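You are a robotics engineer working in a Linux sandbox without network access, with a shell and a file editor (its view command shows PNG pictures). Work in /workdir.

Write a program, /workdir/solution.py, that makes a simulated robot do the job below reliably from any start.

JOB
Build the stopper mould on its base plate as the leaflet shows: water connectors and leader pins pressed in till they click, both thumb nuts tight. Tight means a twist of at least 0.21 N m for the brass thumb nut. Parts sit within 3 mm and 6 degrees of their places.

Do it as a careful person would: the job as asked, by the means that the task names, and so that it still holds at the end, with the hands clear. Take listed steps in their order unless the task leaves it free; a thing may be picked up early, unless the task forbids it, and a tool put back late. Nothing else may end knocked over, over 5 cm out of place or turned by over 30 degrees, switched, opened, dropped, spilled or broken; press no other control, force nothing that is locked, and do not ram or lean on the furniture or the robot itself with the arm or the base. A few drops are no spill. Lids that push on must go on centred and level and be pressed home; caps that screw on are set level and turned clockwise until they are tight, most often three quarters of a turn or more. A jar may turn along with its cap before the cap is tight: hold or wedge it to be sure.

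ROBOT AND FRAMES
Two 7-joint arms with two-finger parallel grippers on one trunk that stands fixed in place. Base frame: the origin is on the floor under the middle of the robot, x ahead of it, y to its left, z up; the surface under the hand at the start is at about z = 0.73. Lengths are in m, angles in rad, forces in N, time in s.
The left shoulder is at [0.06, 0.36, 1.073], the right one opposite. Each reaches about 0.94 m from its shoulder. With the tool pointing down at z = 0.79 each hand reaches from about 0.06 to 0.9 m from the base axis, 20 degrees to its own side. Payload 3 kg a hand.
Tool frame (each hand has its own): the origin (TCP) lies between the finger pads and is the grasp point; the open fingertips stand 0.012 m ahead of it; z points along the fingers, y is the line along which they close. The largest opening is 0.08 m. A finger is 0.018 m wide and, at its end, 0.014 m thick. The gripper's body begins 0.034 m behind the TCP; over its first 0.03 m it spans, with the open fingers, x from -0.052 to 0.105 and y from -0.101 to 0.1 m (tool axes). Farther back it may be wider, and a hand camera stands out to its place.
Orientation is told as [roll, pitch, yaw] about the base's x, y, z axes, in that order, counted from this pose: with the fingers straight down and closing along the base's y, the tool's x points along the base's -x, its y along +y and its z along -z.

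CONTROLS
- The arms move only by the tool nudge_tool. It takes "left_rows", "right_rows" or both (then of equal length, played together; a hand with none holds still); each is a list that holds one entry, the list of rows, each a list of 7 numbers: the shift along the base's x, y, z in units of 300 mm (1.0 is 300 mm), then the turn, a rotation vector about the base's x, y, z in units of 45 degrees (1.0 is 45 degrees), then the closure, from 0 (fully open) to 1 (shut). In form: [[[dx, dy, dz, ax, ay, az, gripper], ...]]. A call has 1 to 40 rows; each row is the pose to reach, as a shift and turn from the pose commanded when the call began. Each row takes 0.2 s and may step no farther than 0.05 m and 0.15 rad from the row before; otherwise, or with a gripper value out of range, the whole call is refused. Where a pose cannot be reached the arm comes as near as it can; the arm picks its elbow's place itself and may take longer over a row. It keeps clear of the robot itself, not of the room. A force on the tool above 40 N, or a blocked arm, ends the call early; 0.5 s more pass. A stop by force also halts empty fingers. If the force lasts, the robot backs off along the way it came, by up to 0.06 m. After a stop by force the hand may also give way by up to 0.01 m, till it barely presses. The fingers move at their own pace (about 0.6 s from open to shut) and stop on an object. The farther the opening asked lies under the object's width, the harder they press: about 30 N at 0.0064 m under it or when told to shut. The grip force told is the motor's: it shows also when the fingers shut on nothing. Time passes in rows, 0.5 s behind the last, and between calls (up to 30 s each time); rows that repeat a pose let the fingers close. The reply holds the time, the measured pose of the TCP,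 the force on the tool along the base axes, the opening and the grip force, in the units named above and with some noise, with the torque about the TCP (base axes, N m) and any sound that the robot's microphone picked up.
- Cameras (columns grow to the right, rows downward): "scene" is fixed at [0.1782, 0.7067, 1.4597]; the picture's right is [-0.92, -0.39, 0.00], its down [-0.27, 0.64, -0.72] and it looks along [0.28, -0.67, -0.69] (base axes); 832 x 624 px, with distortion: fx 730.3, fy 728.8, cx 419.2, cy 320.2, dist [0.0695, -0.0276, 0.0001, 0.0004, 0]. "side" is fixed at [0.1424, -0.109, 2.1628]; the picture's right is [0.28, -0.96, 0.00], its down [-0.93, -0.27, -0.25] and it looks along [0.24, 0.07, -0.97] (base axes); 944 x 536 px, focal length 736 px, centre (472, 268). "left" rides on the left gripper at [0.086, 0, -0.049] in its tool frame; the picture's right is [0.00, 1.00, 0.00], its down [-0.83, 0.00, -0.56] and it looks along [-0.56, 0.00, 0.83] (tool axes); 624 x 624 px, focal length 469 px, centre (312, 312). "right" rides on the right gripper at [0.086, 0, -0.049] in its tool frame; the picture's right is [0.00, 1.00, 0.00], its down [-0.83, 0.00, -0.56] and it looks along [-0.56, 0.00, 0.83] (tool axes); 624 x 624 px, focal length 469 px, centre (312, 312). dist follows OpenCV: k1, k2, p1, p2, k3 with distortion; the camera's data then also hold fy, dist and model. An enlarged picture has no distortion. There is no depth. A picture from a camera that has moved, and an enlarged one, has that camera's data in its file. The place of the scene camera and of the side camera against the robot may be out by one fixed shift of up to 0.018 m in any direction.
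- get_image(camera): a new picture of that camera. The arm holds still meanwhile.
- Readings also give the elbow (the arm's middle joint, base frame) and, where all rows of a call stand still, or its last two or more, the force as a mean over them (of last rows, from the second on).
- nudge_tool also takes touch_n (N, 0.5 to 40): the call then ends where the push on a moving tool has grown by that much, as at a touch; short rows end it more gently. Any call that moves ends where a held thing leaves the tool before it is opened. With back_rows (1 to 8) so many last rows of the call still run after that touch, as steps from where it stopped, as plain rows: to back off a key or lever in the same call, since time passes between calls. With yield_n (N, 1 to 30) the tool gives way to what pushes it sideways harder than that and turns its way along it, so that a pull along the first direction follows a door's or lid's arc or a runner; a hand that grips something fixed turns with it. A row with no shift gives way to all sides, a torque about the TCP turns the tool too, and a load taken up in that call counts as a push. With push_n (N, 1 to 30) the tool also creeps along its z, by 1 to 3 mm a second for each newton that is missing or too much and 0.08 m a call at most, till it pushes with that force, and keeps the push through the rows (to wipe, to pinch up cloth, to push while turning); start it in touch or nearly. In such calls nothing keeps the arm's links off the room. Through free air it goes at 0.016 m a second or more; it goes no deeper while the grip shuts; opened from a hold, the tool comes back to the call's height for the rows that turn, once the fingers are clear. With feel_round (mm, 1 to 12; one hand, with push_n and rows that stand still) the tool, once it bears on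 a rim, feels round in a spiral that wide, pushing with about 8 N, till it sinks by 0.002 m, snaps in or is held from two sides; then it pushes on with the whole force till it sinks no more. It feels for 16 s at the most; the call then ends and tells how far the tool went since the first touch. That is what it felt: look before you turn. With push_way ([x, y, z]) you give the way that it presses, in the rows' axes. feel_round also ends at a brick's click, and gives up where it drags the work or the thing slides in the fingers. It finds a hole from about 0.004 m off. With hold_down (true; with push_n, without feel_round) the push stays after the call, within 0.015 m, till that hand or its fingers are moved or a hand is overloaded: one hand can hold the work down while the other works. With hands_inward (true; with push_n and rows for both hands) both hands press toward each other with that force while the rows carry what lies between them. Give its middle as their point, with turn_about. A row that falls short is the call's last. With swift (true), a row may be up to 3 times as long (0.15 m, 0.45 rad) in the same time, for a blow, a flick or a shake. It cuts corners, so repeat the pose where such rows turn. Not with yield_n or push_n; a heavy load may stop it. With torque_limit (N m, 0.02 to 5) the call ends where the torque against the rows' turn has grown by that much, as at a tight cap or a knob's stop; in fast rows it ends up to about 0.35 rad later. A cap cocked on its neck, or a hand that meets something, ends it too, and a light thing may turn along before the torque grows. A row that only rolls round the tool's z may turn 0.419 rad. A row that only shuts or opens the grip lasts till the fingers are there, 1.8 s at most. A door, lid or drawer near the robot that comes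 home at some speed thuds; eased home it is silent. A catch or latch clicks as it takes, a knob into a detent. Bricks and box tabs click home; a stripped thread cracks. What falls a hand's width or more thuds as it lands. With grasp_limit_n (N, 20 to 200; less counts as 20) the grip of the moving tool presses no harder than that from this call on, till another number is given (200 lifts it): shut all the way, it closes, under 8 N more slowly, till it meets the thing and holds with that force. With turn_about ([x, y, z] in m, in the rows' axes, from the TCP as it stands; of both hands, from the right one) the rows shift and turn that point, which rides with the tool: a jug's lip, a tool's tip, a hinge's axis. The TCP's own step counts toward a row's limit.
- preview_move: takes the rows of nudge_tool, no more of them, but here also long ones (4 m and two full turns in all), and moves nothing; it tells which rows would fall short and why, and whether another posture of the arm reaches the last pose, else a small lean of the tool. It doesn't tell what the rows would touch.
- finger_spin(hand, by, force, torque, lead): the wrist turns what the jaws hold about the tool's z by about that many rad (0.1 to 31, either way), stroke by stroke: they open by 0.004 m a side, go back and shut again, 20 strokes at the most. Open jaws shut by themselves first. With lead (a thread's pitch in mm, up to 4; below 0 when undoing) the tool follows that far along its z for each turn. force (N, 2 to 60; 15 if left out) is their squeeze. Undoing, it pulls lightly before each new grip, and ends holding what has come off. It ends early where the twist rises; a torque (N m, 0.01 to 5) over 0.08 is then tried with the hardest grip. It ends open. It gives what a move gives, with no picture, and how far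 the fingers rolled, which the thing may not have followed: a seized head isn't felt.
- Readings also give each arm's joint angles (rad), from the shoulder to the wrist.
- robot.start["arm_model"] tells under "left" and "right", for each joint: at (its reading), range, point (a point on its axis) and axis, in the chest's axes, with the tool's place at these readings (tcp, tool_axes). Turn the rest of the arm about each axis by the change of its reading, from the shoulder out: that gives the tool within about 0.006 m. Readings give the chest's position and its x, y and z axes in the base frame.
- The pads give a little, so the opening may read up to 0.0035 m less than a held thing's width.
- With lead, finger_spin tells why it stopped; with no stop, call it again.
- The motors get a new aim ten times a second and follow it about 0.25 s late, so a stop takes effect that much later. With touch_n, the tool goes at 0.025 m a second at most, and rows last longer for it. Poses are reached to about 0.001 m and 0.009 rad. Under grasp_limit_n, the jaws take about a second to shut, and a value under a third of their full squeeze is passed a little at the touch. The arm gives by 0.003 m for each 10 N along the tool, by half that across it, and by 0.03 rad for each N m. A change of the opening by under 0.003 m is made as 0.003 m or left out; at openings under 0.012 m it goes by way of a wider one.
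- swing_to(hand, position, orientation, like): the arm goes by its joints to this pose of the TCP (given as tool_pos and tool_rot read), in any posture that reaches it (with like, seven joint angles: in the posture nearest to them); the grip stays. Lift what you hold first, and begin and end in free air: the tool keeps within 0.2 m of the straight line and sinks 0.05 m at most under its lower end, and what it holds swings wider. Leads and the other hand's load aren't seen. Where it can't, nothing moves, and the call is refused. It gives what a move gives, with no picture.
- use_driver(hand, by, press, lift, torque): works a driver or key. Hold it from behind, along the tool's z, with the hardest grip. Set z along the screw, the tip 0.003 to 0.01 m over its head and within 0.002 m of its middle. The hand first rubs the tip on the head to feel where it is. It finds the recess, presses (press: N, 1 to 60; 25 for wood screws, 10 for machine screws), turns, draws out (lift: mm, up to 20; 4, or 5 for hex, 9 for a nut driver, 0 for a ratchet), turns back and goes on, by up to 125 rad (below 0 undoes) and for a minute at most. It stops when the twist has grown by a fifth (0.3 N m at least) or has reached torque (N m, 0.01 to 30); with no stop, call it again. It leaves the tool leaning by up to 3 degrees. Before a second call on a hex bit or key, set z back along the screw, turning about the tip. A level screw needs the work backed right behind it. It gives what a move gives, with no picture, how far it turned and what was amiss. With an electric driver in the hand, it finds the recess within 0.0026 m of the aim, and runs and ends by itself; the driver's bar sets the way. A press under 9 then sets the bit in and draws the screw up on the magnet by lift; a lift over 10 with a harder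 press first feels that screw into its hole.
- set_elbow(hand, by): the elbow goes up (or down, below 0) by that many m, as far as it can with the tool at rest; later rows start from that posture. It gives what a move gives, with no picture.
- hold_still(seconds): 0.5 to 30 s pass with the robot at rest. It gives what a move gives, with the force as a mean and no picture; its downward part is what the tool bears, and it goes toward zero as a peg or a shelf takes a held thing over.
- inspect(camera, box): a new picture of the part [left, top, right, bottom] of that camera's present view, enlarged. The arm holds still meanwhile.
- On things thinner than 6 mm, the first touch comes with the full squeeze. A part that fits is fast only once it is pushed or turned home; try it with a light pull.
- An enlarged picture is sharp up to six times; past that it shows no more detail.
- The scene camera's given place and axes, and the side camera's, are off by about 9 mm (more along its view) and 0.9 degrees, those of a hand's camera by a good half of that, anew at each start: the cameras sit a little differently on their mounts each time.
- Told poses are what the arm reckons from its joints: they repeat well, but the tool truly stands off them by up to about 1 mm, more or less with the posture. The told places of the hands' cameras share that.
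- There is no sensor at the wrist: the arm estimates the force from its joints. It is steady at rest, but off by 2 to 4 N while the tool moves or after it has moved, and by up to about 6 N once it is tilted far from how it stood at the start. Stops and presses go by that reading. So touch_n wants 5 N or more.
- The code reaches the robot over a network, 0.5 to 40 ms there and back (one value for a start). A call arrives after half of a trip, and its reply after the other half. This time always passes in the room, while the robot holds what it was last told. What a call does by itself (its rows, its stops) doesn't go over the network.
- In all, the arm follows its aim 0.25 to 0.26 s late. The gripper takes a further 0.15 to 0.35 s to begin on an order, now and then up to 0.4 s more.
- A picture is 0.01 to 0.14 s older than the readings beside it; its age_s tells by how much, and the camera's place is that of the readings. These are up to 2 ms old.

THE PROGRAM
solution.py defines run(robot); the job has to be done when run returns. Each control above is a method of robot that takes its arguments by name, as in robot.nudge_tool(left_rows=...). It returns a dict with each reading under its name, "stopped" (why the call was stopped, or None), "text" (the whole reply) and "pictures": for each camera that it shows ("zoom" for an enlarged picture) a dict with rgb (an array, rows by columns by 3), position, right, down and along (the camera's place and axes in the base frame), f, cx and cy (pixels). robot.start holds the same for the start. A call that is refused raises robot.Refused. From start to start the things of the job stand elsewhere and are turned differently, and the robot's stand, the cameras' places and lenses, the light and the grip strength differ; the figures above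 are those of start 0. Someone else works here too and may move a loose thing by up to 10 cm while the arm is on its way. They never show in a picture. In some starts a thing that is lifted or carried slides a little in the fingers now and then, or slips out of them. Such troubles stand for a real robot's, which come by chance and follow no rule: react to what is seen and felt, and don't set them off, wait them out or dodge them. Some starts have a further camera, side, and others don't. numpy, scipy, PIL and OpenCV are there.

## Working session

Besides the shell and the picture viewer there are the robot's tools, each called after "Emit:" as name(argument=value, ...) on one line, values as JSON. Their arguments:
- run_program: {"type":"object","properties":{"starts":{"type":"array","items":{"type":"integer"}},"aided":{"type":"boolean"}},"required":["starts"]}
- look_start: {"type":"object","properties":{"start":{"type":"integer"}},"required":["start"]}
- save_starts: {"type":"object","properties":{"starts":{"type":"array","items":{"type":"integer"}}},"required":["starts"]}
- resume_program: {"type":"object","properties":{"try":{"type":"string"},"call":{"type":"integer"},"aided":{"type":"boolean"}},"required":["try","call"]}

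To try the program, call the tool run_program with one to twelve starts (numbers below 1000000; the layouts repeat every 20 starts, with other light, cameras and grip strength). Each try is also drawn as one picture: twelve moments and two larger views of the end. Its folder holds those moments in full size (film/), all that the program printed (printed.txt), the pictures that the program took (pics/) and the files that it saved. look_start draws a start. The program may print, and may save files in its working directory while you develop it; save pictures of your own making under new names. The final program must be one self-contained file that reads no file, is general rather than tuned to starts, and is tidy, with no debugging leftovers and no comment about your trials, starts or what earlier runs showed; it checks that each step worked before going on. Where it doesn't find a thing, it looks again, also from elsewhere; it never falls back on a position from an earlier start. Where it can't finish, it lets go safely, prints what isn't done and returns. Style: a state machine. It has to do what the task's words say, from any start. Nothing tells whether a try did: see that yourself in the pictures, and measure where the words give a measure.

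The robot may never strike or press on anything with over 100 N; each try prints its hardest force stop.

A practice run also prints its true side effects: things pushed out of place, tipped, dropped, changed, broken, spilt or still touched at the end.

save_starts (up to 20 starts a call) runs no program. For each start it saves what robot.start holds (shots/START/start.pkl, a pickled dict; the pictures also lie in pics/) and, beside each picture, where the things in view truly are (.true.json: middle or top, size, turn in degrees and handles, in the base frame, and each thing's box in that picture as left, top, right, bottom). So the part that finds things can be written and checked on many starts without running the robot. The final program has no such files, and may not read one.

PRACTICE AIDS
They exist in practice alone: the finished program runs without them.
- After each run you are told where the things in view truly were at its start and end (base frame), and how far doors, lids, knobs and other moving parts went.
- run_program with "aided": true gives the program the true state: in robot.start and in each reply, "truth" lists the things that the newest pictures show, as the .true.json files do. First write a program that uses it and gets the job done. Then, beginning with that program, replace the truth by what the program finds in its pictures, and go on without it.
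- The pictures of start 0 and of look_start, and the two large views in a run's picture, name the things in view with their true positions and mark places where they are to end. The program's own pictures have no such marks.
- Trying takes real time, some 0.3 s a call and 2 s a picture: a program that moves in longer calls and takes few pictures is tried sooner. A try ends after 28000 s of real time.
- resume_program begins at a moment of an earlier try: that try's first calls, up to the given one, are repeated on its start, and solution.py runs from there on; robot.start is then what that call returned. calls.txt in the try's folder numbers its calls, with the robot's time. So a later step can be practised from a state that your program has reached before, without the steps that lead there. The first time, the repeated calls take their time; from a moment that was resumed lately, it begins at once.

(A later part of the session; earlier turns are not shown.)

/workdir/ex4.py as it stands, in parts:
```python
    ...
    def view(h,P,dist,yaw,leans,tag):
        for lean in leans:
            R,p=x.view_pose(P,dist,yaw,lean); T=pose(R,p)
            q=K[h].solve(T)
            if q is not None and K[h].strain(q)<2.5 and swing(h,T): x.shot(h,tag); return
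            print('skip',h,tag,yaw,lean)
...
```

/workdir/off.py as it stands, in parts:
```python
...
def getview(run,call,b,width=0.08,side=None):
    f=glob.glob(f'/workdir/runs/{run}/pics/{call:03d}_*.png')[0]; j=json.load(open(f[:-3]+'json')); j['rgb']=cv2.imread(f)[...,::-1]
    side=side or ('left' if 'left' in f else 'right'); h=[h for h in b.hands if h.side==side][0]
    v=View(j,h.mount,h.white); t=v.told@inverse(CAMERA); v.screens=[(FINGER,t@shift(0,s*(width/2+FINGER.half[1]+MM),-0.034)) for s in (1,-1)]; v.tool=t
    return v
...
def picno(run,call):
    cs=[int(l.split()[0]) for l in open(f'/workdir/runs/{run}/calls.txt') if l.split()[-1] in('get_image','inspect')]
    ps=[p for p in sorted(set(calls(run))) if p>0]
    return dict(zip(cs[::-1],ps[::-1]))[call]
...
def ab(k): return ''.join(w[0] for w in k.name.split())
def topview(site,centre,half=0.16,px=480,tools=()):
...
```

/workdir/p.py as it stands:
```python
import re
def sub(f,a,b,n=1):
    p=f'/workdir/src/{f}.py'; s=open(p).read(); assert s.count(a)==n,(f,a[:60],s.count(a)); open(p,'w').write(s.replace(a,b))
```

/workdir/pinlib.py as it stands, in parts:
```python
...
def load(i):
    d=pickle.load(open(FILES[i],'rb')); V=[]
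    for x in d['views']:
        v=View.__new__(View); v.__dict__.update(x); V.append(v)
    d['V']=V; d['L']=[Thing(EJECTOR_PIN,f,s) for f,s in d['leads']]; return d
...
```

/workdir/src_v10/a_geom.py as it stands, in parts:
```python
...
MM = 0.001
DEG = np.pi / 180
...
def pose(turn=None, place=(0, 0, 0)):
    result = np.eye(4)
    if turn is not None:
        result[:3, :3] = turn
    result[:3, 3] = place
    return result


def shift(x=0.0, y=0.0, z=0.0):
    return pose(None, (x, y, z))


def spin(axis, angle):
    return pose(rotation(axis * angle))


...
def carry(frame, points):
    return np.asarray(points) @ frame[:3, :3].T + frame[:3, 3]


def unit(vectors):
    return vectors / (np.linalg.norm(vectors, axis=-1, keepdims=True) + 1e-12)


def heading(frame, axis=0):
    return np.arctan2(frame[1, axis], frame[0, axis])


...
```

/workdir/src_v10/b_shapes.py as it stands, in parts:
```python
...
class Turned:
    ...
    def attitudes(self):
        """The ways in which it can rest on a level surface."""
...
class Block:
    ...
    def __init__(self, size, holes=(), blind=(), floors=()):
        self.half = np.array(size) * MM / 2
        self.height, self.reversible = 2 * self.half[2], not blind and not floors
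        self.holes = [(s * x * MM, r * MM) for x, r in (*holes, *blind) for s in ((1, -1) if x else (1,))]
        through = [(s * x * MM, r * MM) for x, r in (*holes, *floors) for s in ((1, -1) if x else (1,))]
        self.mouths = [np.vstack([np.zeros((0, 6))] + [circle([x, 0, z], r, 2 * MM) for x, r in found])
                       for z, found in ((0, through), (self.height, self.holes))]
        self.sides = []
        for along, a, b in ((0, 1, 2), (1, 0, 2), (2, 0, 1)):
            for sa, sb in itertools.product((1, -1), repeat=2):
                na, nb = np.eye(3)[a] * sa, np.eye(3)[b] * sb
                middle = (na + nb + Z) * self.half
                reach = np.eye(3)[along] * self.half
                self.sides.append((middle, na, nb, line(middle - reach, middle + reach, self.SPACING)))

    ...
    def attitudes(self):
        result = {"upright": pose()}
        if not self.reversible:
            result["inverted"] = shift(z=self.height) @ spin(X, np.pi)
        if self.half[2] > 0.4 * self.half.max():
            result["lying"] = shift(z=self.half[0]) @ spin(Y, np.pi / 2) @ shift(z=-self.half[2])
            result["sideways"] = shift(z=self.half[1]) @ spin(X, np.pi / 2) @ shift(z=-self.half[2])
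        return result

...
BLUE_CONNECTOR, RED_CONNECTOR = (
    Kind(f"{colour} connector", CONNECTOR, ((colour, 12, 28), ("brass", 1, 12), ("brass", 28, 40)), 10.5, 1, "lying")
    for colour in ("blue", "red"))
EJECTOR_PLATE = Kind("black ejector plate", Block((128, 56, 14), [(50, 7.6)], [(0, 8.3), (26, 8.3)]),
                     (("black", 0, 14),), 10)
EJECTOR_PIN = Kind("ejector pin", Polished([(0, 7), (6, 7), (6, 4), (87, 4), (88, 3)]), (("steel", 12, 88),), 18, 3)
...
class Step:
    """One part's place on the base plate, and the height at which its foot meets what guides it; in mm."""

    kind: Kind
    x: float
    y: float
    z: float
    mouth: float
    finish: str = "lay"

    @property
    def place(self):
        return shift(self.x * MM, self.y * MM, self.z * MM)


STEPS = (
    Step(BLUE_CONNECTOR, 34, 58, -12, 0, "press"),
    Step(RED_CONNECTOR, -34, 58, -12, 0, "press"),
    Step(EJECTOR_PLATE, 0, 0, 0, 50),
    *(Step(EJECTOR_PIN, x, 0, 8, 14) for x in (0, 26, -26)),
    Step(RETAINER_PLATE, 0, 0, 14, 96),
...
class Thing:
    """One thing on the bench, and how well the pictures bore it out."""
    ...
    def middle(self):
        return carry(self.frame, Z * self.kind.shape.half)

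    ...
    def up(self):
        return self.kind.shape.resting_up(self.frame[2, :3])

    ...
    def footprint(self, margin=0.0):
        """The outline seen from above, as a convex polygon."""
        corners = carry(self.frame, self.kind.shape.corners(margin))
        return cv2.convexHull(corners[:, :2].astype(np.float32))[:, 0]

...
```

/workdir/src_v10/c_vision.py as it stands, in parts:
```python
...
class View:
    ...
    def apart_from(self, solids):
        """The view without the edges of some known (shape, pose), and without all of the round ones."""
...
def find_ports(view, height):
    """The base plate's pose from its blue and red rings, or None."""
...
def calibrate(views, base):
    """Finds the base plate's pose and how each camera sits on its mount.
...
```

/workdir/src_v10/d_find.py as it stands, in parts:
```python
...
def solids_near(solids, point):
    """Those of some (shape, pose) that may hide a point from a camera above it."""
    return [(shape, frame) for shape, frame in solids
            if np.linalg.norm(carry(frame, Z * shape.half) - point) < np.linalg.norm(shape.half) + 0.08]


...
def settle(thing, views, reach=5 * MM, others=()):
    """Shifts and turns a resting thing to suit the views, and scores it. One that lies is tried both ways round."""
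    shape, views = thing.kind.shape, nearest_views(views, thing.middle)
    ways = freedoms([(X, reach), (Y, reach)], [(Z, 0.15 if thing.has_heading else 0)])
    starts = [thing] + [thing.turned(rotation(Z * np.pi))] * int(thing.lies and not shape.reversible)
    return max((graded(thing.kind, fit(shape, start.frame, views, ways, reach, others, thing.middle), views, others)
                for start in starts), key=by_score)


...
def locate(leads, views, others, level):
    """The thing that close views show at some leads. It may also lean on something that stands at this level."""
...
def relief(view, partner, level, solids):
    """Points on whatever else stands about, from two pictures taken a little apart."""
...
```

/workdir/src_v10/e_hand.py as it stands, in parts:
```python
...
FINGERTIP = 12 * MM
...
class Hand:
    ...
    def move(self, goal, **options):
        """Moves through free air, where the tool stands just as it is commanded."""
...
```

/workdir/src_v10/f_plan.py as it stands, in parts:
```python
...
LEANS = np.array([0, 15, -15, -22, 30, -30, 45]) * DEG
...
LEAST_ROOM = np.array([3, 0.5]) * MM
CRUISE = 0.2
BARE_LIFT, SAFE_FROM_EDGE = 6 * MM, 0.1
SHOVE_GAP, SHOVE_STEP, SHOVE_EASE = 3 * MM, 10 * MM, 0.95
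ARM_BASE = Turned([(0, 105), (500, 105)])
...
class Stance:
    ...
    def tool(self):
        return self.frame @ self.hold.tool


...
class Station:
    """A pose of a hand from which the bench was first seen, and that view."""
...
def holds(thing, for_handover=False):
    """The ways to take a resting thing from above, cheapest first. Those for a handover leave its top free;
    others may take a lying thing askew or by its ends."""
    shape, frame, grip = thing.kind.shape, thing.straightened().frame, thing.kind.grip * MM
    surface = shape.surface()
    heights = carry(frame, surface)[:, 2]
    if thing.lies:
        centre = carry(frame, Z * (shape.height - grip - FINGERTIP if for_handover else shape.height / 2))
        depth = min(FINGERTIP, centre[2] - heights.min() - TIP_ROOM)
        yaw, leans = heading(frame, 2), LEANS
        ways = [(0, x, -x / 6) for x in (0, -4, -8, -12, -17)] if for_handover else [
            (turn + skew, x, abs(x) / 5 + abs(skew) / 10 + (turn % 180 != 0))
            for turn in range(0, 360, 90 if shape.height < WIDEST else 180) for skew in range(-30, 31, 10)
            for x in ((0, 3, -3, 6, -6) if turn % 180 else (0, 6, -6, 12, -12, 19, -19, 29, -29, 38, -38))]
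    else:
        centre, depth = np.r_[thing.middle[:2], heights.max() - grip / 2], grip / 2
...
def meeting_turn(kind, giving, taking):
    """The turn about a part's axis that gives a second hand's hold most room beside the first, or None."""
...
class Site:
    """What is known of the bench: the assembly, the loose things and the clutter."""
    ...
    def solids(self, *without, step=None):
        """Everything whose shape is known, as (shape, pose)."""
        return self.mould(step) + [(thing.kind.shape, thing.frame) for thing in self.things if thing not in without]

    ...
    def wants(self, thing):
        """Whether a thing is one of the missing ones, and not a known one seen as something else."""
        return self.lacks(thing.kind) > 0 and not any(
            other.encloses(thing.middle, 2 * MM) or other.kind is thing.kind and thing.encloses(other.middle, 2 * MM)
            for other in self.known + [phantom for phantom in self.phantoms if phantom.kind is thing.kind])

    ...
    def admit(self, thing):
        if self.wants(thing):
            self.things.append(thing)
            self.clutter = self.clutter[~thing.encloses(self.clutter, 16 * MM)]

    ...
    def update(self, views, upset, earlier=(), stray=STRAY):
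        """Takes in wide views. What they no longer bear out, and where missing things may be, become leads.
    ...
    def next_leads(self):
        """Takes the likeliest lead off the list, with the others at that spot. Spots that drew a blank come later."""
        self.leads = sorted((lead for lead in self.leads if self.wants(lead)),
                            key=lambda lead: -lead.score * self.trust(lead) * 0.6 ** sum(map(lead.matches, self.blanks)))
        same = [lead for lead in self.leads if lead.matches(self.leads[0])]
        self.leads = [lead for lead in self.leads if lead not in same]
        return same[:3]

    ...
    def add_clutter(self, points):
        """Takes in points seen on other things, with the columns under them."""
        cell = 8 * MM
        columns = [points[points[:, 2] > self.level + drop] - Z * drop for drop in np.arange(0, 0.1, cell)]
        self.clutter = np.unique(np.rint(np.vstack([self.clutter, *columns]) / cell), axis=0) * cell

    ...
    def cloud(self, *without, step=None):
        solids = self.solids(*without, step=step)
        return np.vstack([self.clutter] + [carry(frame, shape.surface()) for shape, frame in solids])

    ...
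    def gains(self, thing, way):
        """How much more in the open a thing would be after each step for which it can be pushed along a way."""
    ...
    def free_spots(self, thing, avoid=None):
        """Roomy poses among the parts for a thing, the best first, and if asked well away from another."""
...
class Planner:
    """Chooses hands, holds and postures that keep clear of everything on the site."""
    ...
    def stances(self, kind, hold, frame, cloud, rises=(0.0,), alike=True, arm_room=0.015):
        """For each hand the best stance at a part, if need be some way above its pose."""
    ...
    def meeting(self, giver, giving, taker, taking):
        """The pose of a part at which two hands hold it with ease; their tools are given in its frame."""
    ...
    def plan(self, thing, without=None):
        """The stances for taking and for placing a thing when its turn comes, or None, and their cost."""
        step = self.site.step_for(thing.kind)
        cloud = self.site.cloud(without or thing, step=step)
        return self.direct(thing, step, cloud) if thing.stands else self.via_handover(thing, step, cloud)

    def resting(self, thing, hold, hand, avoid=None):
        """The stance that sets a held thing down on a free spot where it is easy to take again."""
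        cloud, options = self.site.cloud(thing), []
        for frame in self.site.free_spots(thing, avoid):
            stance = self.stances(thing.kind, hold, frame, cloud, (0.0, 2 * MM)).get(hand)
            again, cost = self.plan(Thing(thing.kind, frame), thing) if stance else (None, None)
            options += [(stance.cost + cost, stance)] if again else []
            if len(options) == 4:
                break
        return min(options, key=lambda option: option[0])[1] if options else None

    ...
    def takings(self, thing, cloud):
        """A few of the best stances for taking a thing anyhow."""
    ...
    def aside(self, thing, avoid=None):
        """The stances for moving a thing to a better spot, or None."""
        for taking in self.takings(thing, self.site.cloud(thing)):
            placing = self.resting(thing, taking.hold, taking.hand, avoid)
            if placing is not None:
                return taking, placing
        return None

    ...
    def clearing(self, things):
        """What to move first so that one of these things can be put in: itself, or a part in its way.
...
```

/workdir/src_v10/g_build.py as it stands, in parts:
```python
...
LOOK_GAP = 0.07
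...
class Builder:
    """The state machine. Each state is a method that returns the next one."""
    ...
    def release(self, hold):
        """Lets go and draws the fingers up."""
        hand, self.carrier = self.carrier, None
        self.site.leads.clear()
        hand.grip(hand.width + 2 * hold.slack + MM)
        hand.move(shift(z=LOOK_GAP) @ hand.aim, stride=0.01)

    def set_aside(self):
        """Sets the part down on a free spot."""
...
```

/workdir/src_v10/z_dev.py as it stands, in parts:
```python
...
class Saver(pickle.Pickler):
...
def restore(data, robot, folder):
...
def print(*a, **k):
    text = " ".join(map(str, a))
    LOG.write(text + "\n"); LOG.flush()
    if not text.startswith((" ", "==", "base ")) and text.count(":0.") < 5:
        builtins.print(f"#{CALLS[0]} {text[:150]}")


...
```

```bash
cd /workdir && cat > rebuild.py <<'EOF'
# rebuilds a dev state from the pictures of a final-build run
import sys,os,types
os.environ['OMP_NUM_THREADS']='1'; os.environ['OPENBLAS_NUM_THREADS']='1'
exec(open('/workdir/off.py').read())
cv2.setNumThreads(1); dev_view=lambda *a,**k:None
np.set_printoptions(precision=1,suppress=True,linewidth=190)
s=int(sys.argv[1]); run=f'039_start{s}'
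spy=Spy(types.SimpleNamespace(start=pickle.load(open(f'/workdir/shots/{s}/start.pkl','rb')),Refused=RuntimeError))
b=Builder(spy); H={h.side:h for h in b.hands}
def V(c,side=None):
    n=picno(run,c); side=side or ('left' if glob.glob(f'/workdir/runs/{run}/pics/{n:03d}_left.png') else 'right')
    v=getview(run,n,b,0.08,side); v.side=side; return v
for side,c in (('left',3),('right',18)):
    H[side].white=np.ones(3); p=V(c).rgb[:450].reshape(-1,3)+1.0; H[side].white=np.median(p/p.mean(axis=1,keepdims=True),axis=0)
base,mounts=calibrate({'left':[V(c) for c in (5,7,9,11,13,15)],'right':[V(c) for c in (18,20,22,24,26,28)]},find_ports(V(3),0.746))
for side in H: H[side].mount=mounts[side]
site=b.site=Site(base); b.planner=Planner(site,b.hands); b.surveys=1
first=[V(c) for c in (30,32,34,36,38,40,42,44,47,49,51,53,55,57,59,61)]
site.stations=[Station(H[v.side],v.tool,v) for v in first[1::2]]
site.update(first,False)
for i in range(0,16,2): site.add_clutter(relief(first[i],first[i+1],site.level,site.solids()))
for l in sorted(site.leads,key=lambda l:-l.score):
    if l.score>0.45: site.admit(l)
site.leads=[]
site.area=cv2.convexHull(np.vstack([t.footprint() for t in site.known]))[:,0]
print('missing',[ab(k) for k in site.missing])
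n={86:5,90:2}[s]; site.built=list(STEPS[:n]); gone={86:(BLUE_CONNECTOR,RED_CONNECTOR,EJECTOR_PLATE,EJECTOR_PIN),90:(BLUE_CONNECTOR,RED_CONNECTOR,EJECTOR_PLATE)}[s]
site.things=[t for t in site.things if t.kind not in gone]
if s==86:
    for t in site.things:
        for (x,y),(x2,y2) in (((0.656,-0.048),(0.518,-0.212)),((0.762,-0.247),(0.517,-0.28))):
            if np.hypot(t.middle[0]-x,t.middle[1]-y)<0.01: t.frame=shift(x2-x,y2-y)@t.frame
b.last_seen={86:np.array([0.7,-0.15,0.75]),90:np.array([0.41,0.01,0.75])}[s]; b.attempts=1
print([(ab(t.kind),*(t.middle[:2]*1e3).round().tolist()) for t in site.things])
os.makedirs(f'/workdir/runs/x{s}',exist_ok=True); os.chdir(f'/workdir/runs/x{s}')
for h in b.hands: h.reply={k:v for k,v in h.reply.items() if k not in ('pictures','truth')}
with open(f"state_{ {86:374,90:209}[s]:04d}_search.pkl",'wb') as f: Saver(f).dump(b)
EOF
(python3 rebuild.py 86 > /tmp/r86.txt 2>&1 & python3 rebuild.py 90 > /tmp/r90.txt 2>&1; wait); cat /tmp/r86.txt /tmp/r90.txt; sed -n 366,380p runs/039_start86/calls.txt | awk '{printf "%s:%s ", $1,$4}'; sed -n 59,75p src/e_hand.py
```

```text
missing []
[('rb', 420.0, 417.0), ('lr', 609.0, -237.0), ('bcp', 777.0, 354.0), ('pr', 689.0, -210.0), ('rrp', 511.0, 232.0), ('rb', 429.0, 60.0), ('scp', 588.0, 272.0), ('tn', 455.0, -156.0), ('rs', 454.0, -344.0), ('rs', 517.0, -210.0), ('cc', 649.0, -435.0), ('tn', 496.0, -436.0), ('cc', 442.0, -55.0), ('cc', 727.0, 26.0), ('lp', 516.0, -279.0), ('lp', 609.0, -348.0)]
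missing []
[('bcp', 551.0, 283.0), ('rb', 352.0, 383.0), ('rb', 232.0, 301.0), ('rrp', 343.0, 252.0), ('scp', 467.0, 280.0), ('lr', 461.0, -239.0), ('pr', 541.0, -212.0), ('ep', 541.0, -256.0), ('ep', 541.0, -212.0), ('ep', 540.0, -167.0), ('tn', 351.0, -397.0), ('tn', 339.0, -266.0), ('cc', 328.0, -205.0), ('rs', 290.0, -41.0), ('rs', 237.0, 25.0), ('cc', 243.0, -140.0), ('cc', 547.0, -357.0), ('lp', 506.0, 55.0), ('lp', 430.0, -228.0)]
366:nudge_tool 367:swing_to 368:nudge_tool 369:nudge_tool 370:nudge_tool 371:nudge_tool 372:nudge_tool 373:nudge_tool 374:swing_to 375:get_image 376:swing_to 377:get_image 378:swing_to 379:get_image 380:swing_to     def note(self, reply):
        def reading(name):
            return np.array(reply[f"{self.side}_{name}"])

        self.reply = reply
        self.tool = pose(Rotation.from_euler("xyz", reading("tool_rot")).as_matrix(), reading("tool_pos")) @ DOWNWARD
        self.joints, self.force, self.width = reading("joint angles"), reading("force"), float(reading("grip_width"))

    def heard(self, *sounds):
        return any(sound in str(self.reply.get("heard")) for sound in sounds)

    def arrive(self, reply, goal):
        """Takes in the reply to a move and tells whether it got there."""
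        self.note(reply)
        distance, angle = gap(self.tool, goal)
        self.aim = self.tool if reply["stopped"] else goal
        return not reply["stopped"] and distance < 4 * MM and angle < 0.06
```

```bash
cd /workdir && ls runs/x86 runs/x90 && diff -rq src src_v10; cmp <(python3 - <<'EOF'
src=''.join(open(f'/workdir/src/{f}.py').read() for f in ('a_geom','kin','b_shapes','c_vision','d_find','e_hand','f_plan','g_build'))
print(''.join(l for l in src.splitlines(True) if not l.rstrip().endswith('# DEV')),end='')
EOF
) solution.py && echo "solution.py is the final build"
```

```text
runs/x86:
ref_0.pkl
ref_1.pkl
ref_2.pkl
ref_3.pkl
ref_4.pkl
ref_5.pkl
ref_6.pkl
ref_7.pkl
state_0374_search.pkl

runs/x90:
ref_0.pkl
ref_1.pkl
ref_2.pkl
ref_3.pkl
ref_4.pkl
ref_5.pkl
ref_6.pkl
ref_7.pkl
state_0209_search.pkl
solution.py is the final build
```

```bash
cd /workdir && cat > /tmp/e6.py <<'EOF'
exec(open('/workdir/p.py').read())
sub('b_shapes','''        if self.half[2] > 0.4 * self.half.max():
            result["lying"] = shift(z=self.half[0]) @ spin(Y, np.pi / 2) @ shift(z=-self.half[2])
            result["sideways"] = shift(z=self.half[1]) @ spin(X, np.pi / 2) @ shift(z=-self.half[2])
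''','''        if not self.flat:
            result["lying"] = shift(z=self.half[0]) @ spin(Y, np.pi / 2) @ shift(z=-self.half[2])
        result["sideways"] = shift(z=self.half[1]) @ spin(X, np.pi / 2) @ shift(z=-self.half[2])
''')
sub('b_shapes','''        self.height, self.reversible = 2 * self.half[2], not blind and not floors
''','''        self.height, self.reversible = 2 * self.half[2], not blind and not floors
        self.flat = self.half[2] < 0.4 * self.half.max()
''')
sub('b_shapes','''    @property
    def has_heading(self):''','''    @property
    def on_edge(self):
        return self.lies and isinstance(self.kind.shape, Block) and self.kind.shape.flat

    @property
    def has_heading(self):''')
sub('d_find','''int(thing.lies and not shape.reversible)''','''int(thing.lies and not shape.reversible and not thing.on_edge)''')
sub('f_plan','''    if thing.lies:
        centre = carry(frame, Z * (shape.height - grip''','''    if thing.on_edge:
        centre, depth = np.r_[thing.middle[:2], heights.max() - FINGERTIP], FINGERTIP
        yaw, leans = heading(frame), LEANS
        ways = [(turn, x, abs(x) / 12) for turn in (0, 180) for x in (0, 12, -12, 25, -25, 40, -40)]
    elif thing.lies:
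        centre = carry(frame, Z * (shape.height - grip''')
EOF
python3 /tmp/e6.py; sed -i 's/^        self.half = np.array(size) \* MM \/ 2$/&/' src/b_shapes.py
cat > /tmp/h.py <<'EOF'
import sys,os,types
os.environ['OMP_NUM_THREADS']='1'; os.environ['OPENBLAS_NUM_THREADS']='1'
exec(open('/workdir/off.py').read())
cv2.setNumThreads(1); dev_view=lambda *a,**k:None
np.set_printoptions(precision=1,suppress=True,linewidth=190)
def load(s):
    f=glob.glob(f'/workdir/runs/x{s}/state_*.pkl')[0]; return restore(open(f,'rb').read(),None,os.path.dirname(f))
def V(run,b,c,side=None):
    n=picno(run,c); side=side or ('left' if glob.glob(f'/workdir/runs/{run}/pics/{n:03d}_left.png') else 'right')
    return getview(run,n,b,0.08,side)
def show(st): return st and [(s.hand.side,round(float(s.cost),1),s.hold.tool[:3,3]*1e3,s.hold.tool[:3,2]) for s in st]
EOF
cat > /tmp/t90.py <<'EOF'
exec(open('/tmp/h.py').read())
b=load(90); site=b.site; run='039_start90'
for cs in ((213,215,219),(233,235,237,239,242,244,246,248)):
    Vs=[V(run,b,c) for c in cs]; E=[min(site.stations,key=lambda s:np.linalg.norm(s.view.eye-v.eye)).view for v in Vs]
    site.leads=[]; t0=time.time(); site.update(Vs,True,E); L=sorted(site.leads,key=lambda l:-l.score)
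    print(round(time.time()-t0,1)); [print('  ',ab(l.kind),round(float(l.score),2),l.middle*1e3,l.frame[:3,2],site.wants(l)) for l in L[:5]]
side=EJECTOR_PLATE.shape.attitudes()['sideways']
for name,(x,y,z),yaw in (('as found',(0.441,0.013,0.746),92),('flipped',(0.441,0.013,0.746),-88),('open',(0.26,0.19,0.73),30),('open',(0.26,0.19,0.73),100)):
    th=Thing(EJECTOR_PLATE,shift(x,y,z+site.level-0.73)@spin(Z,yaw*DEG)@side,0.8); site.things.append(th); t0=time.time()
    st,cost=b.planner.plan(th); print(name,th.frame[:3,2],show(st),cost,round(time.time()-t0,1),flush=True)
    if st is None: r=b.planner.aside(th); print('   aside',show(r),round(time.time()-t0,1),flush=True)
    else:
        turn=meeting_turn(th.kind,st[0].hold,st[1].hold); print('   meeting',b.planner.meeting(st[0].hand,st[0].hold.tool,st[1].hand,turn@st[1].hold.tool)[:3,2])
    site.things.remove(th)
EOF
cat > /tmp/t86.py <<'EOF'
exec(open('/tmp/h.py').read())
b=load(86); site=b.site; run='039_start86'
Vs=[V(run,b,c) for c in (375,377,379)]; E=[min(site.stations,key=lambda s:np.linalg.norm(s.view.eye-v.eye)).view for v in Vs]
site.update(Vs,True,E); L=site.next_leads(); O=solids_near(site.solids(),L[0].middle)
th=locate(L,[V(run,b,c,'right').apart_from(O) for c in (381,383,385)],O,site.level); print(ab(th.kind),th.score,th.middle*1e3,th.frame[:3,2]); site.admit(th)
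pickle.dump(th.frame,open('/tmp/pin86.pkl','wb'))
t0=time.time(); print('plan',show(b.planner.plan(th)[0]),'takings',show(b.planner.takings(th,site.cloud(th))),round(time.time()-t0,1),flush=True)
yaw=heading(th.frame,2)
for turn in range(16):
    way=spin(Z,yaw+turn*np.pi/8)[:3,0]; g=site.gains(th,way); print(turn,way,(g*100).round().astype(int))
cv2.imwrite('/workdir/v/m1.png',topview(site,(0.7,-0.1),0.2,700))
EOF
(timeout 200 python3 /tmp/t90.py > /tmp/r90.txt 2>&1 & timeout 200 python3 /tmp/t86.py > /tmp/r86.txt 2>&1; wait); cat /tmp/r90.txt /tmp/r86.txt
```

```text
4.3
   bep 0.63 [441.3  14.  772.6] [1. 0. 0.] True
   bep 0.26 [423.3  -1.7 772.6] [ 1.  -0.1  0. ] True
   bep 0.23 [421.4  11.9 772.6] [1. 0. 0.] True
   bep 0.23 [421.2  23.9 772.6] [1. 0. 0.] True
   bep 0.21 [458.3  10.8 751.6] [ 0.  0. -1.] True
6.1
   bep 0.65 [441.4  13.9 772.6] [1. 0. 0.] True
   bep 0.27 [422.3   1.5 772.6] [1. 0. 0.] True
   bep 0.25 [421.6  13.3 772.6] [1. 0. 0.] True
   bep 0.24 [421.4  23.7 772.6] [1. 0. 0.] True
   bep 0.22 [458.2  10.8 751.6] [ 0.  0. -1.] True
as found [1. 0. 0.] None inf 30.1
lp 0.7243587011984798 [ 516.  -278.9  737.5] [-0.9 -0.4  0. ]
plan [('right', 1.0, array([-6.7,  0. , 13. ]), array([ 1.,  0., -0.])), ('left', 0.2, array([ 0.,  0., 37.]), array([ 0.,  0., -1.]))] takings [('right', 0.4, array([-6.7, -0. , 20.5]), array([ 1.,  0., -0.])), ('right', 1.0, array([-6.7,  0. , 20.5]), array([ 1.,  0., -0.])), ('left', 1.2, array([-6.7,  0. , 20.5]), array([ 1.,  0., -0.]))] 0.4
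0 [-0.9 -0.4  0. ] [  0  -1  -2  -4 -21 -36 -49 -59 -64]
1 [-0.7 -0.7  0. ] [  0  -1  -2 -11 -31 -51]
2 [-0.4 -0.9  0. ] [  0  -1  -2  -5 -21 -37 -50 -60 -66 -66 -61 -52 -50 -61 -69 -73 -73]
3 [ 0. -1.  0.] [  0  -1  -2  -3  -4  -5  -7  -8  -8 -16 -32 -48 -63 -77]
4 [ 0.4 -0.9  0. ] [  0  -1  -2  -3  -4  -5  -6  -7  -8 -10 -19 -27 -36 -45 -53 -62 -71]
5 [ 0.7 -0.7  0. ] [  0  -1  -2  -3  -4  -6 -25 -44 -58]
6 [ 0.9 -0.4  0. ] [  0  -1  -2  -3  -8 -32 -56]
7 [1. 0. 0.] [  0  -1  -2  -3 -14 -40]
8 [0.9 0.4 0. ] [  0  -1  -5  -7  -6 -30 -54]
9 [0.7 0.7 0. ] [  0  -6 -19 -29 -36 -39 -38 -39 -57]
10 [0.4 0.9 0. ] [  0 -11 -29 -46 -62 -75 -83]
11 [-0.  1.  0.] [  0 -12 -32 -53 -73]
12 [-0.4  0.9  0. ] [  0 -10 -28 -44 -58]
13 [-0.7  0.7  0. ] [  0  -5 -17 -25 -31 -32 -30 -25 -19 -31 -42]
14 [-0.9  0.4  0. ] [ 0 -1 -2 -3 -4 -5 -6 -7 -8]
15 [-1. -0.  0.] [ 0 -1 -2 -3 -4 -5 -6 -7]
```

View /workdir/v/m1.png

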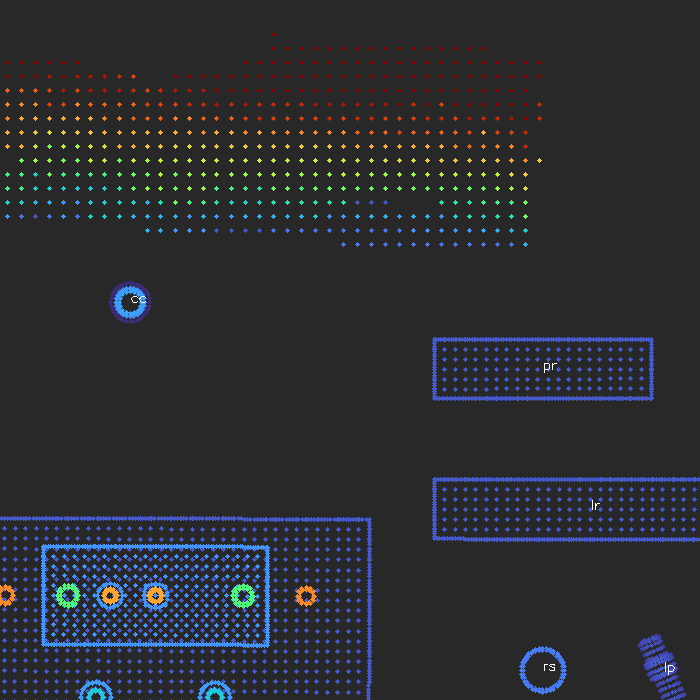

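```bash
cd /workdir && cat > /tmp/e7.py <<'EOF'
exec(open('/workdir/p.py').read())
sub('f_plan','''        ways = [(turn, x, abs(x) / 12) for turn in (0, 180) for x in (0, 12, -12, 25, -25, 40, -40)]
''','''        ways = [(turn, x, abs(x) / 12) for turn in (0, 180) for x in (0, 12, -12, 25, -25) if not for_handover]
''')
sub('f_plan','''        """The stance that sets a held thing down on a free spot where it is easy to take again."""
        cloud, options = self.site.cloud(thing), []
        for frame in self.site.free_spots(thing, avoid):
            stance = self.stances(thing.kind, hold, frame, cloud, (0.0, 2 * MM)).get(hand)
''','''        """The stance that sets a held thing down on a free spot where it is easy to take again.
        A plate that stood on edge is set down aslant, so that it settles right way up."""
        cloud, options, settled, slant = self.site.cloud(thing), [], thing, pose()
        if thing.on_edge:
            settled, upper = Thing(thing.kind, shift(*thing.middle)), thing.up * thing.kind.shape.half
            slant = shift(*-upper) @ spin(X, thing.up[1] * SLANT) @ shift(*upper)
        for frame in self.site.free_spots(settled, avoid):
            stance = self.stances(thing.kind, hold, frame @ slant, cloud, (0.0, 2 * MM), not thing.on_edge).get(hand)
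''')
sub('f_plan','''CRUISE = 0.2
''','''CRUISE = 0.2
SLANT = 62 * DEG
''')
sub('g_build','''        hand.move(shift(z=LOOK_GAP) @ hand.aim, stride=0.01)

    def set_aside''','''        closing = hand.aim[:3, 1]
        hand.move(shift(*LOOK_GAP * unit(Z - closing * closing[2])) @ hand.aim, stride=0.01)

    def set_aside''')
sub('g_build','''"""Lets go and draws the fingers up."""''','''"""Lets go and draws the fingers up, along their pads."""''')
EOF
python3 /tmp/e7.py
cat > /tmp/t90.py <<'EOF'
exec(open('/tmp/h.py').read())
b=load(90); site=b.site
for kind,(x,y,z),yaw in ((EJECTOR_PLATE,(0.441,0.013,0.746),92),(EJECTOR_PLATE,(0.441,0.013,0.746),-88),(EJECTOR_PLATE,(0.26,0.19,0.73),100)):
    th=Thing(kind,shift(x,y,z+site.level-0.73)@spin(Z,yaw*DEG)@kind.shape.attitudes()['sideways'],0.8); site.things.append(th); t0=time.time()
    st,cost=b.planner.plan(th); r=b.planner.clearing([th]); print(th.frame[:3,2],st,r and show(r[1]),r and (r[1][1].frame[:3,3]*1e3,r[1][1].frame[:3,2]*10,Thing(kind,r[1][1].frame).bottom),round(time.time()-t0,1),flush=True)
    site.things.remove(th)
EOF
cat > /tmp/t86.py <<'EOF'
exec(open('/tmp/h.py').read())
b=load(86); site=b.site; run='039_start86'
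Vs=[V(run,b,c) for c in (397,399,401)]; E=[min(site.stations,key=lambda s:np.linalg.norm(s.view.eye-v.eye)).view for v in Vs]
site.update(Vs,True,E); site.leads=[l for l in site.leads if l.kind is EJECTOR_PIN]; L=site.next_leads(); O=solids_near(site.solids(),L[0].middle)
th=locate(L,[V(run,b,c,'right').apart_from(O) for c in (403,405,407)],O,site.level); print(ab(th.kind),th.score,th.middle*1e3,th.frame[:3,2]); site.admit(th)
pickle.dump(th.frame,open('/tmp/pin86.pkl','wb'))
t0=time.time(); print('plan',show(b.planner.plan(th)[0]),'takings',show(b.planner.takings(th,site.cloud(th))),round(time.time()-t0,1),flush=True)
yaw=heading(th.frame,2)
for turn in range(16):
    way=spin(Z,yaw+turn*np.pi/8)[:3,0]; g=site.gains(th,way); print(turn,way,(g*100).round().astype(int))
print(time.time()-t0)
EOF
(timeout 100 python3 /tmp/t90.py > /tmp/r90.txt 2>&1 & timeout 100 python3 /tmp/t86.py > /tmp/r86.txt 2>&1; wait); cat /tmp/r90.txt /tmp/r86.txt
```

```text
[1. 0. 0.] None [('right', 0.4, array([ 0., 16.,  7.]), array([ 0., -1., -0.])), ('right', 1.3, array([ 0., 16.,  7.]), array([ 0., -1., -0.]))] (array([528.7,  99.5, 753.4]), array([ 0. , -8.8,  4.7]), np.float64(0.7286318652485931)) 7.6
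[-1. -0.  0.] None [('right', 0.4, array([-0., 16.,  7.]), array([ 0., -1., -0.])), ('right', 0.9, array([-0., 16.,  7.]), array([ 0., -1., -0.]))] (array([269.2, 118.9, 753.4]), array([ 6.2, -6.2,  4.7]), np.float64(0.7286318652485931)) 13.2
[1.  0.2 0. ] None [('right', 0.6, array([ 0., 16.,  7.]), array([ 0., -1., -0.])), ('right', 0.7, array([ 0., 16.,  7.]), array([ 0., -1., -0.]))] (array([528.7, -35.5, 753.4]), array([ 0. , -8.8,  4.7]), np.float64(0.7286318652485931)) 4.4
ep 0.7171255636079777 [ 715.7 -127.4  735. ] [ 0.  1. -0.]
plan None takings [] 5.5
0 [0. 1. 0.] [  0   1  -2  -4  -8  -9  -9  -9 -10 -11]
1 [-0.4  0.9  0. ] [0]
2 [-0.7  0.7  0. ] [0]
3 [-0.9  0.4  0. ] [0]
4 [-1.  0.  0.] [0]
5 [-0.9 -0.4  0. ] [0]
6 [-0.7 -0.7  0. ] [0]
7 [-0.4 -0.9  0. ] [0]
8 [-0. -1.  0.] [  0 -23 -37 -38 -40 -42 -44 -46 -48]
9 [ 0.4 -0.9  0. ] [  0 -15 -17 -18 -23 -26 -32 -41 -47 -47 -43]
10 [ 0.7 -0.7  0. ] [  0  -6 -15 -24 -32 -40]
11 [ 0.9 -0.4  0. ] [  0  -6 -15 -25]
12 [ 1. -0.  0.] [  0  -6 -14 -30]
13 [0.9 0.4 0. ] [  0  -4 -13 -25]
14 [0.7 0.7 0. ] [  0  -3 -12 -21 -28]
15 [0.4 0.9 0. ] [  0  -2  -8 -14 -20 -26 -30 -32 -36 -40 -46]
6.036543369293213
```

```bash
cd /workdir && ls && wc -l src/*.py solution.py && diff -rq src src_v10; cat /tmp/m.py
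```

```text
__pycache__
an1.py
bench.py
build.py
cal.npy
cal1.py
cal2.npy
cal2.py
dbg.py
dev.py
dev_0000_check.jpg
devcal.py
dump.py
dump.txt
ex1.py
ex2.py
ex3.py
ex4.py
ex5.py
exams.py
fixup.py
flow.sh
heldsum.py
heldtest.py
lg.sh
log.txt
mont.py
nutx.py
off.py
p.py
pics
pinlib.py
pinset.pkl
pinset.py
pinset2.py
pstress.py
rebuild.py
rect.py
reg.py
runs
shots
slips.py
solution.py
src
src_v1
src_v10
src_v2
src_v3
src_v4
src_v5
src_v6
src_v7
src_v8
src_v9
start0
stress.py
stress_pins.py
t.py
t1.py
t2.py
t3.py
tf.sh
tfind.py
tmap.py
tplan.py
tplan2.py
v
verify.sh
vlib.py
xlib.py
    82 src/a_geom.py
   357 src/b_shapes.py
   354 src/c_vision.py
   356 src/d_find.py
   161 src/e_hand.py
   598 src/f_plan.py
   581 src/g_build.py
    84 src/kin.py
   125 src/z_dev.py
  2547 solution.py
  5245 total
Files src/b_shapes.py and src_v10/b_shapes.py differ
Files src/d_find.py and src_v10/d_find.py differ
Files src/f_plan.py and src_v10/f_plan.py differ
Files src/g_build.py and src_v10/g_build.py differ
import cv2,numpy as np,glob,sys,json
batch=sys.argv[1]; ims=[]
for d in sorted(glob.glob(f'/workdir/runs/{batch}_start*')):
    if d.endswith(tuple(sys.argv[2:]) or ('x',)): continue
    f=sorted(glob.glob(d+'/film/*.png'))[-1]; im=cv2.imread(f)
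    hsv=cv2.cvtColor(im,cv2.COLOR_BGR2HSV); m=((abs(hsv[...,0].astype(int)-107)<8)&(hsv[...,1]>130)&(hsv[...,2]>70)).astype(np.uint8)
    m[:im.shape[0]//6]=0; m[:,:im.shape[1]//5]=0; m[:,-im.shape[1]//5:]=0
    n,l,st,c=cv2.connectedComponentsWithStats(cv2.morphologyEx(m,cv2.MORPH_CLOSE,np.ones((7,7)))); k=1+st[1:,4].argmax(); x,y=c[k].astype(int); r=int(im.shape[1]*0.13)
    crop=cv2.copyMakeBorder(im,r,r,r,r,0)[y+r//4:y+2*r+r//4,x:x+2*r]; crop=cv2.resize(crop,(440,440),interpolation=cv2.INTER_CUBIC)
    cv2.putText(crop,d.split('_')[-1],(5,20),0,0.7,(0,255,255),2); ims.append(crop)
while len(ims)%3: ims.append(np.zeros_like(ims[0]))
cv2.imwrite('/workdir/v/m1.png',np.vstack([np.hstack(ims[i:i+3]) for i in range(0,len(ims),3)]))
```

```bash
cd /workdir && diff -u src_v10/f_plan.py src/f_plan.py; diff -u src_v10/b_shapes.py src/b_shapes.py; diff -u src_v10/d_find.py src/d_find.py; diff -u src_v10/g_build.py src/g_build.py; diff -u src_v10/c_vision.py src/c_vision.py; diff -u src_v10/e_hand.py src/e_hand.py
```

```text
--- src_v10/f_plan.py	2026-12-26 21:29:24.344334350 +0000
+++ src/f_plan.py	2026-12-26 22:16:39.582360597 +0000
@@ -7,6 +7,7 @@
 TIP_ROOM = 2.7 * MM
 LEAST_ROOM = np.array([3, 0.5]) * MM
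 CRUISE = 0.2
+SLANT = 62 * DEG
 BARE_LIFT, SAFE_FROM_EDGE = 6 * MM, 0.1
 SHOVE_GAP, SHOVE_STEP, SHOVE_EASE = 3 * MM, 10 * MM, 0.95
 ARM_BASE = Turned([(0, 105), (500, 105)])
@@ -58,7 +59,11 @@
     shape, frame, grip = thing.kind.shape, thing.straightened().frame, thing.kind.grip * MM
     surface = shape.surface()
     heights = carry(frame, surface)[:, 2]
-    if thing.lies:
+    if thing.on_edge:
+        centre, depth = np.r_[thing.middle[:2], heights.max() - FINGERTIP], FINGERTIP
+        yaw, leans = heading(frame), LEANS
+        ways = [(turn, x, abs(x) / 12) for turn in (0, 180) for x in (0, 12, -12, 25, -25) if not for_handover]
+    elif thing.lies:
         centre = carry(frame, Z * (shape.height - grip - FINGERTIP if for_handover else shape.height / 2))
         depth = min(FINGERTIP, centre[2] - heights.min() - TIP_ROOM)
         yaw, leans = heading(frame, 2), LEANS
@@ -444,10 +449,14 @@
         return self.direct(thing, step, cloud) if thing.stands else self.via_handover(thing, step, cloud)
 
     def resting(self, thing, hold, hand, avoid=None):
-        """The stance that sets a held thing down on a free spot where it is easy to take again."""
-        cloud, options = self.site.cloud(thing), []
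-        for frame in self.site.free_spots(thing, avoid):
-            stance = self.stances(thing.kind, hold, frame, cloud, (0.0, 2 * MM)).get(hand)
+        """The stance that sets a held thing down on a free spot where it is easy to take again.
+        A plate that stood on edge is set down aslant, so that it settles right way up."""
+        cloud, options, settled, slant = self.site.cloud(thing), [], thing, pose()
+        if thing.on_edge:
+            settled, upper = Thing(thing.kind, shift(*thing.middle)), thing.up * thing.kind.shape.half
+            slant = shift(*-upper) @ spin(X, thing.up[1] * SLANT) @ shift(*upper)
+        for frame in self.site.free_spots(settled, avoid):
+            stance = self.stances(thing.kind, hold, frame @ slant, cloud, (0.0, 2 * MM), not thing.on_edge).get(hand)
             again, cost = self.plan(Thing(thing.kind, frame), thing) if stance else (None, None)
             options += [(stance.cost + cost, stance)] if again else []
             if len(options) == 4:
--- src_v10/b_shapes.py	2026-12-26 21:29:24.344258710 +0000
+++ src/b_shapes.py	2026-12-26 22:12:32.926935609 +0000
@@ -134,6 +134,7 @@
     def __init__(self, size, holes=(), blind=(), floors=()):
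         self.half = np.array(size) * MM / 2
         self.height, self.reversible = 2 * self.half[2], not blind and not floors
+        self.flat = self.half[2] < 0.4 * self.half.max()
         self.holes = [(s * x * MM, r * MM) for x, r in (*holes, *blind) for s in ((1, -1) if x else (1,))]
         through = [(s * x * MM, r * MM) for x, r in (*holes, *floors) for s in ((1, -1) if x else (1,))]
         self.mouths = [np.vstack([np.zeros((0, 6))] + [circle([x, 0, z], r, 2 * MM) for x, r in found])
@@ -179,9 +180,9 @@
         result = {"upright": pose()}
         if not self.reversible:
             result["inverted"] = shift(z=self.height) @ spin(X, np.pi)
-        if self.half[2] > 0.4 * self.half.max():
+        if not self.flat:
             result["lying"] = shift(z=self.half[0]) @ spin(Y, np.pi / 2) @ shift(z=-self.half[2])
-            result["sideways"] = shift(z=self.half[1]) @ spin(X, np.pi / 2) @ shift(z=-self.half[2])
+        result["sideways"] = shift(z=self.half[1]) @ spin(X, np.pi / 2) @ shift(z=-self.half[2])
         return result
 
     def resting_up(self, up):
@@ -326,6 +327,10 @@
         return self.up[2] >= 0.9
 
     @property
+    def on_edge(self):
+        return self.lies and isinstance(self.kind.shape, Block) and self.kind.shape.flat
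+
+    @property
     def has_heading(self):
         return self.lies or isinstance(self.kind.shape, Block)
 
--- src_v10/d_find.py	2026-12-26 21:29:24.344301310 +0000
+++ src/d_find.py	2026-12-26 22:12:32.920362689 +0000
@@ -176,7 +176,7 @@
     """Shifts and turns a resting thing to suit the views, and scores it. One that lies is tried both ways round."""
     shape, views = thing.kind.shape, nearest_views(views, thing.middle)
     ways = freedoms([(X, reach), (Y, reach)], [(Z, 0.15 if thing.has_heading else 0)])
-    starts = [thing] + [thing.turned(rotation(Z * np.pi))] * int(thing.lies and not shape.reversible)
+    starts = [thing] + [thing.turned(rotation(Z * np.pi))] * int(thing.lies and not shape.reversible and not thing.on_edge)
     return max((graded(thing.kind, fit(shape, start.frame, views, ways, reach, others, thing.middle), views, others)
                 for start in starts), key=by_score)
 
--- src_v10/g_build.py	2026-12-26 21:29:24.344746470 +0000
+++ src/g_build.py	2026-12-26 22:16:39.583666427 +0000
@@ -340,11 +340,12 @@
         return found
 
     def release(self, hold):
-        """Lets go and draws the fingers up."""
+        """Lets go and draws the fingers up, along their pads."""
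         hand, self.carrier = self.carrier, None
         self.site.leads.clear()
         hand.grip(hand.width + 2 * hold.slack + MM)
-        hand.move(shift(z=LOOK_GAP) @ hand.aim, stride=0.01)
+        closing = hand.aim[:3, 1]
+        hand.move(shift(*LOOK_GAP * unit(Z - closing * closing[2])) @ hand.aim, stride=0.01)
 
     def set_aside(self):
         """Sets the part down on a free spot."""
```

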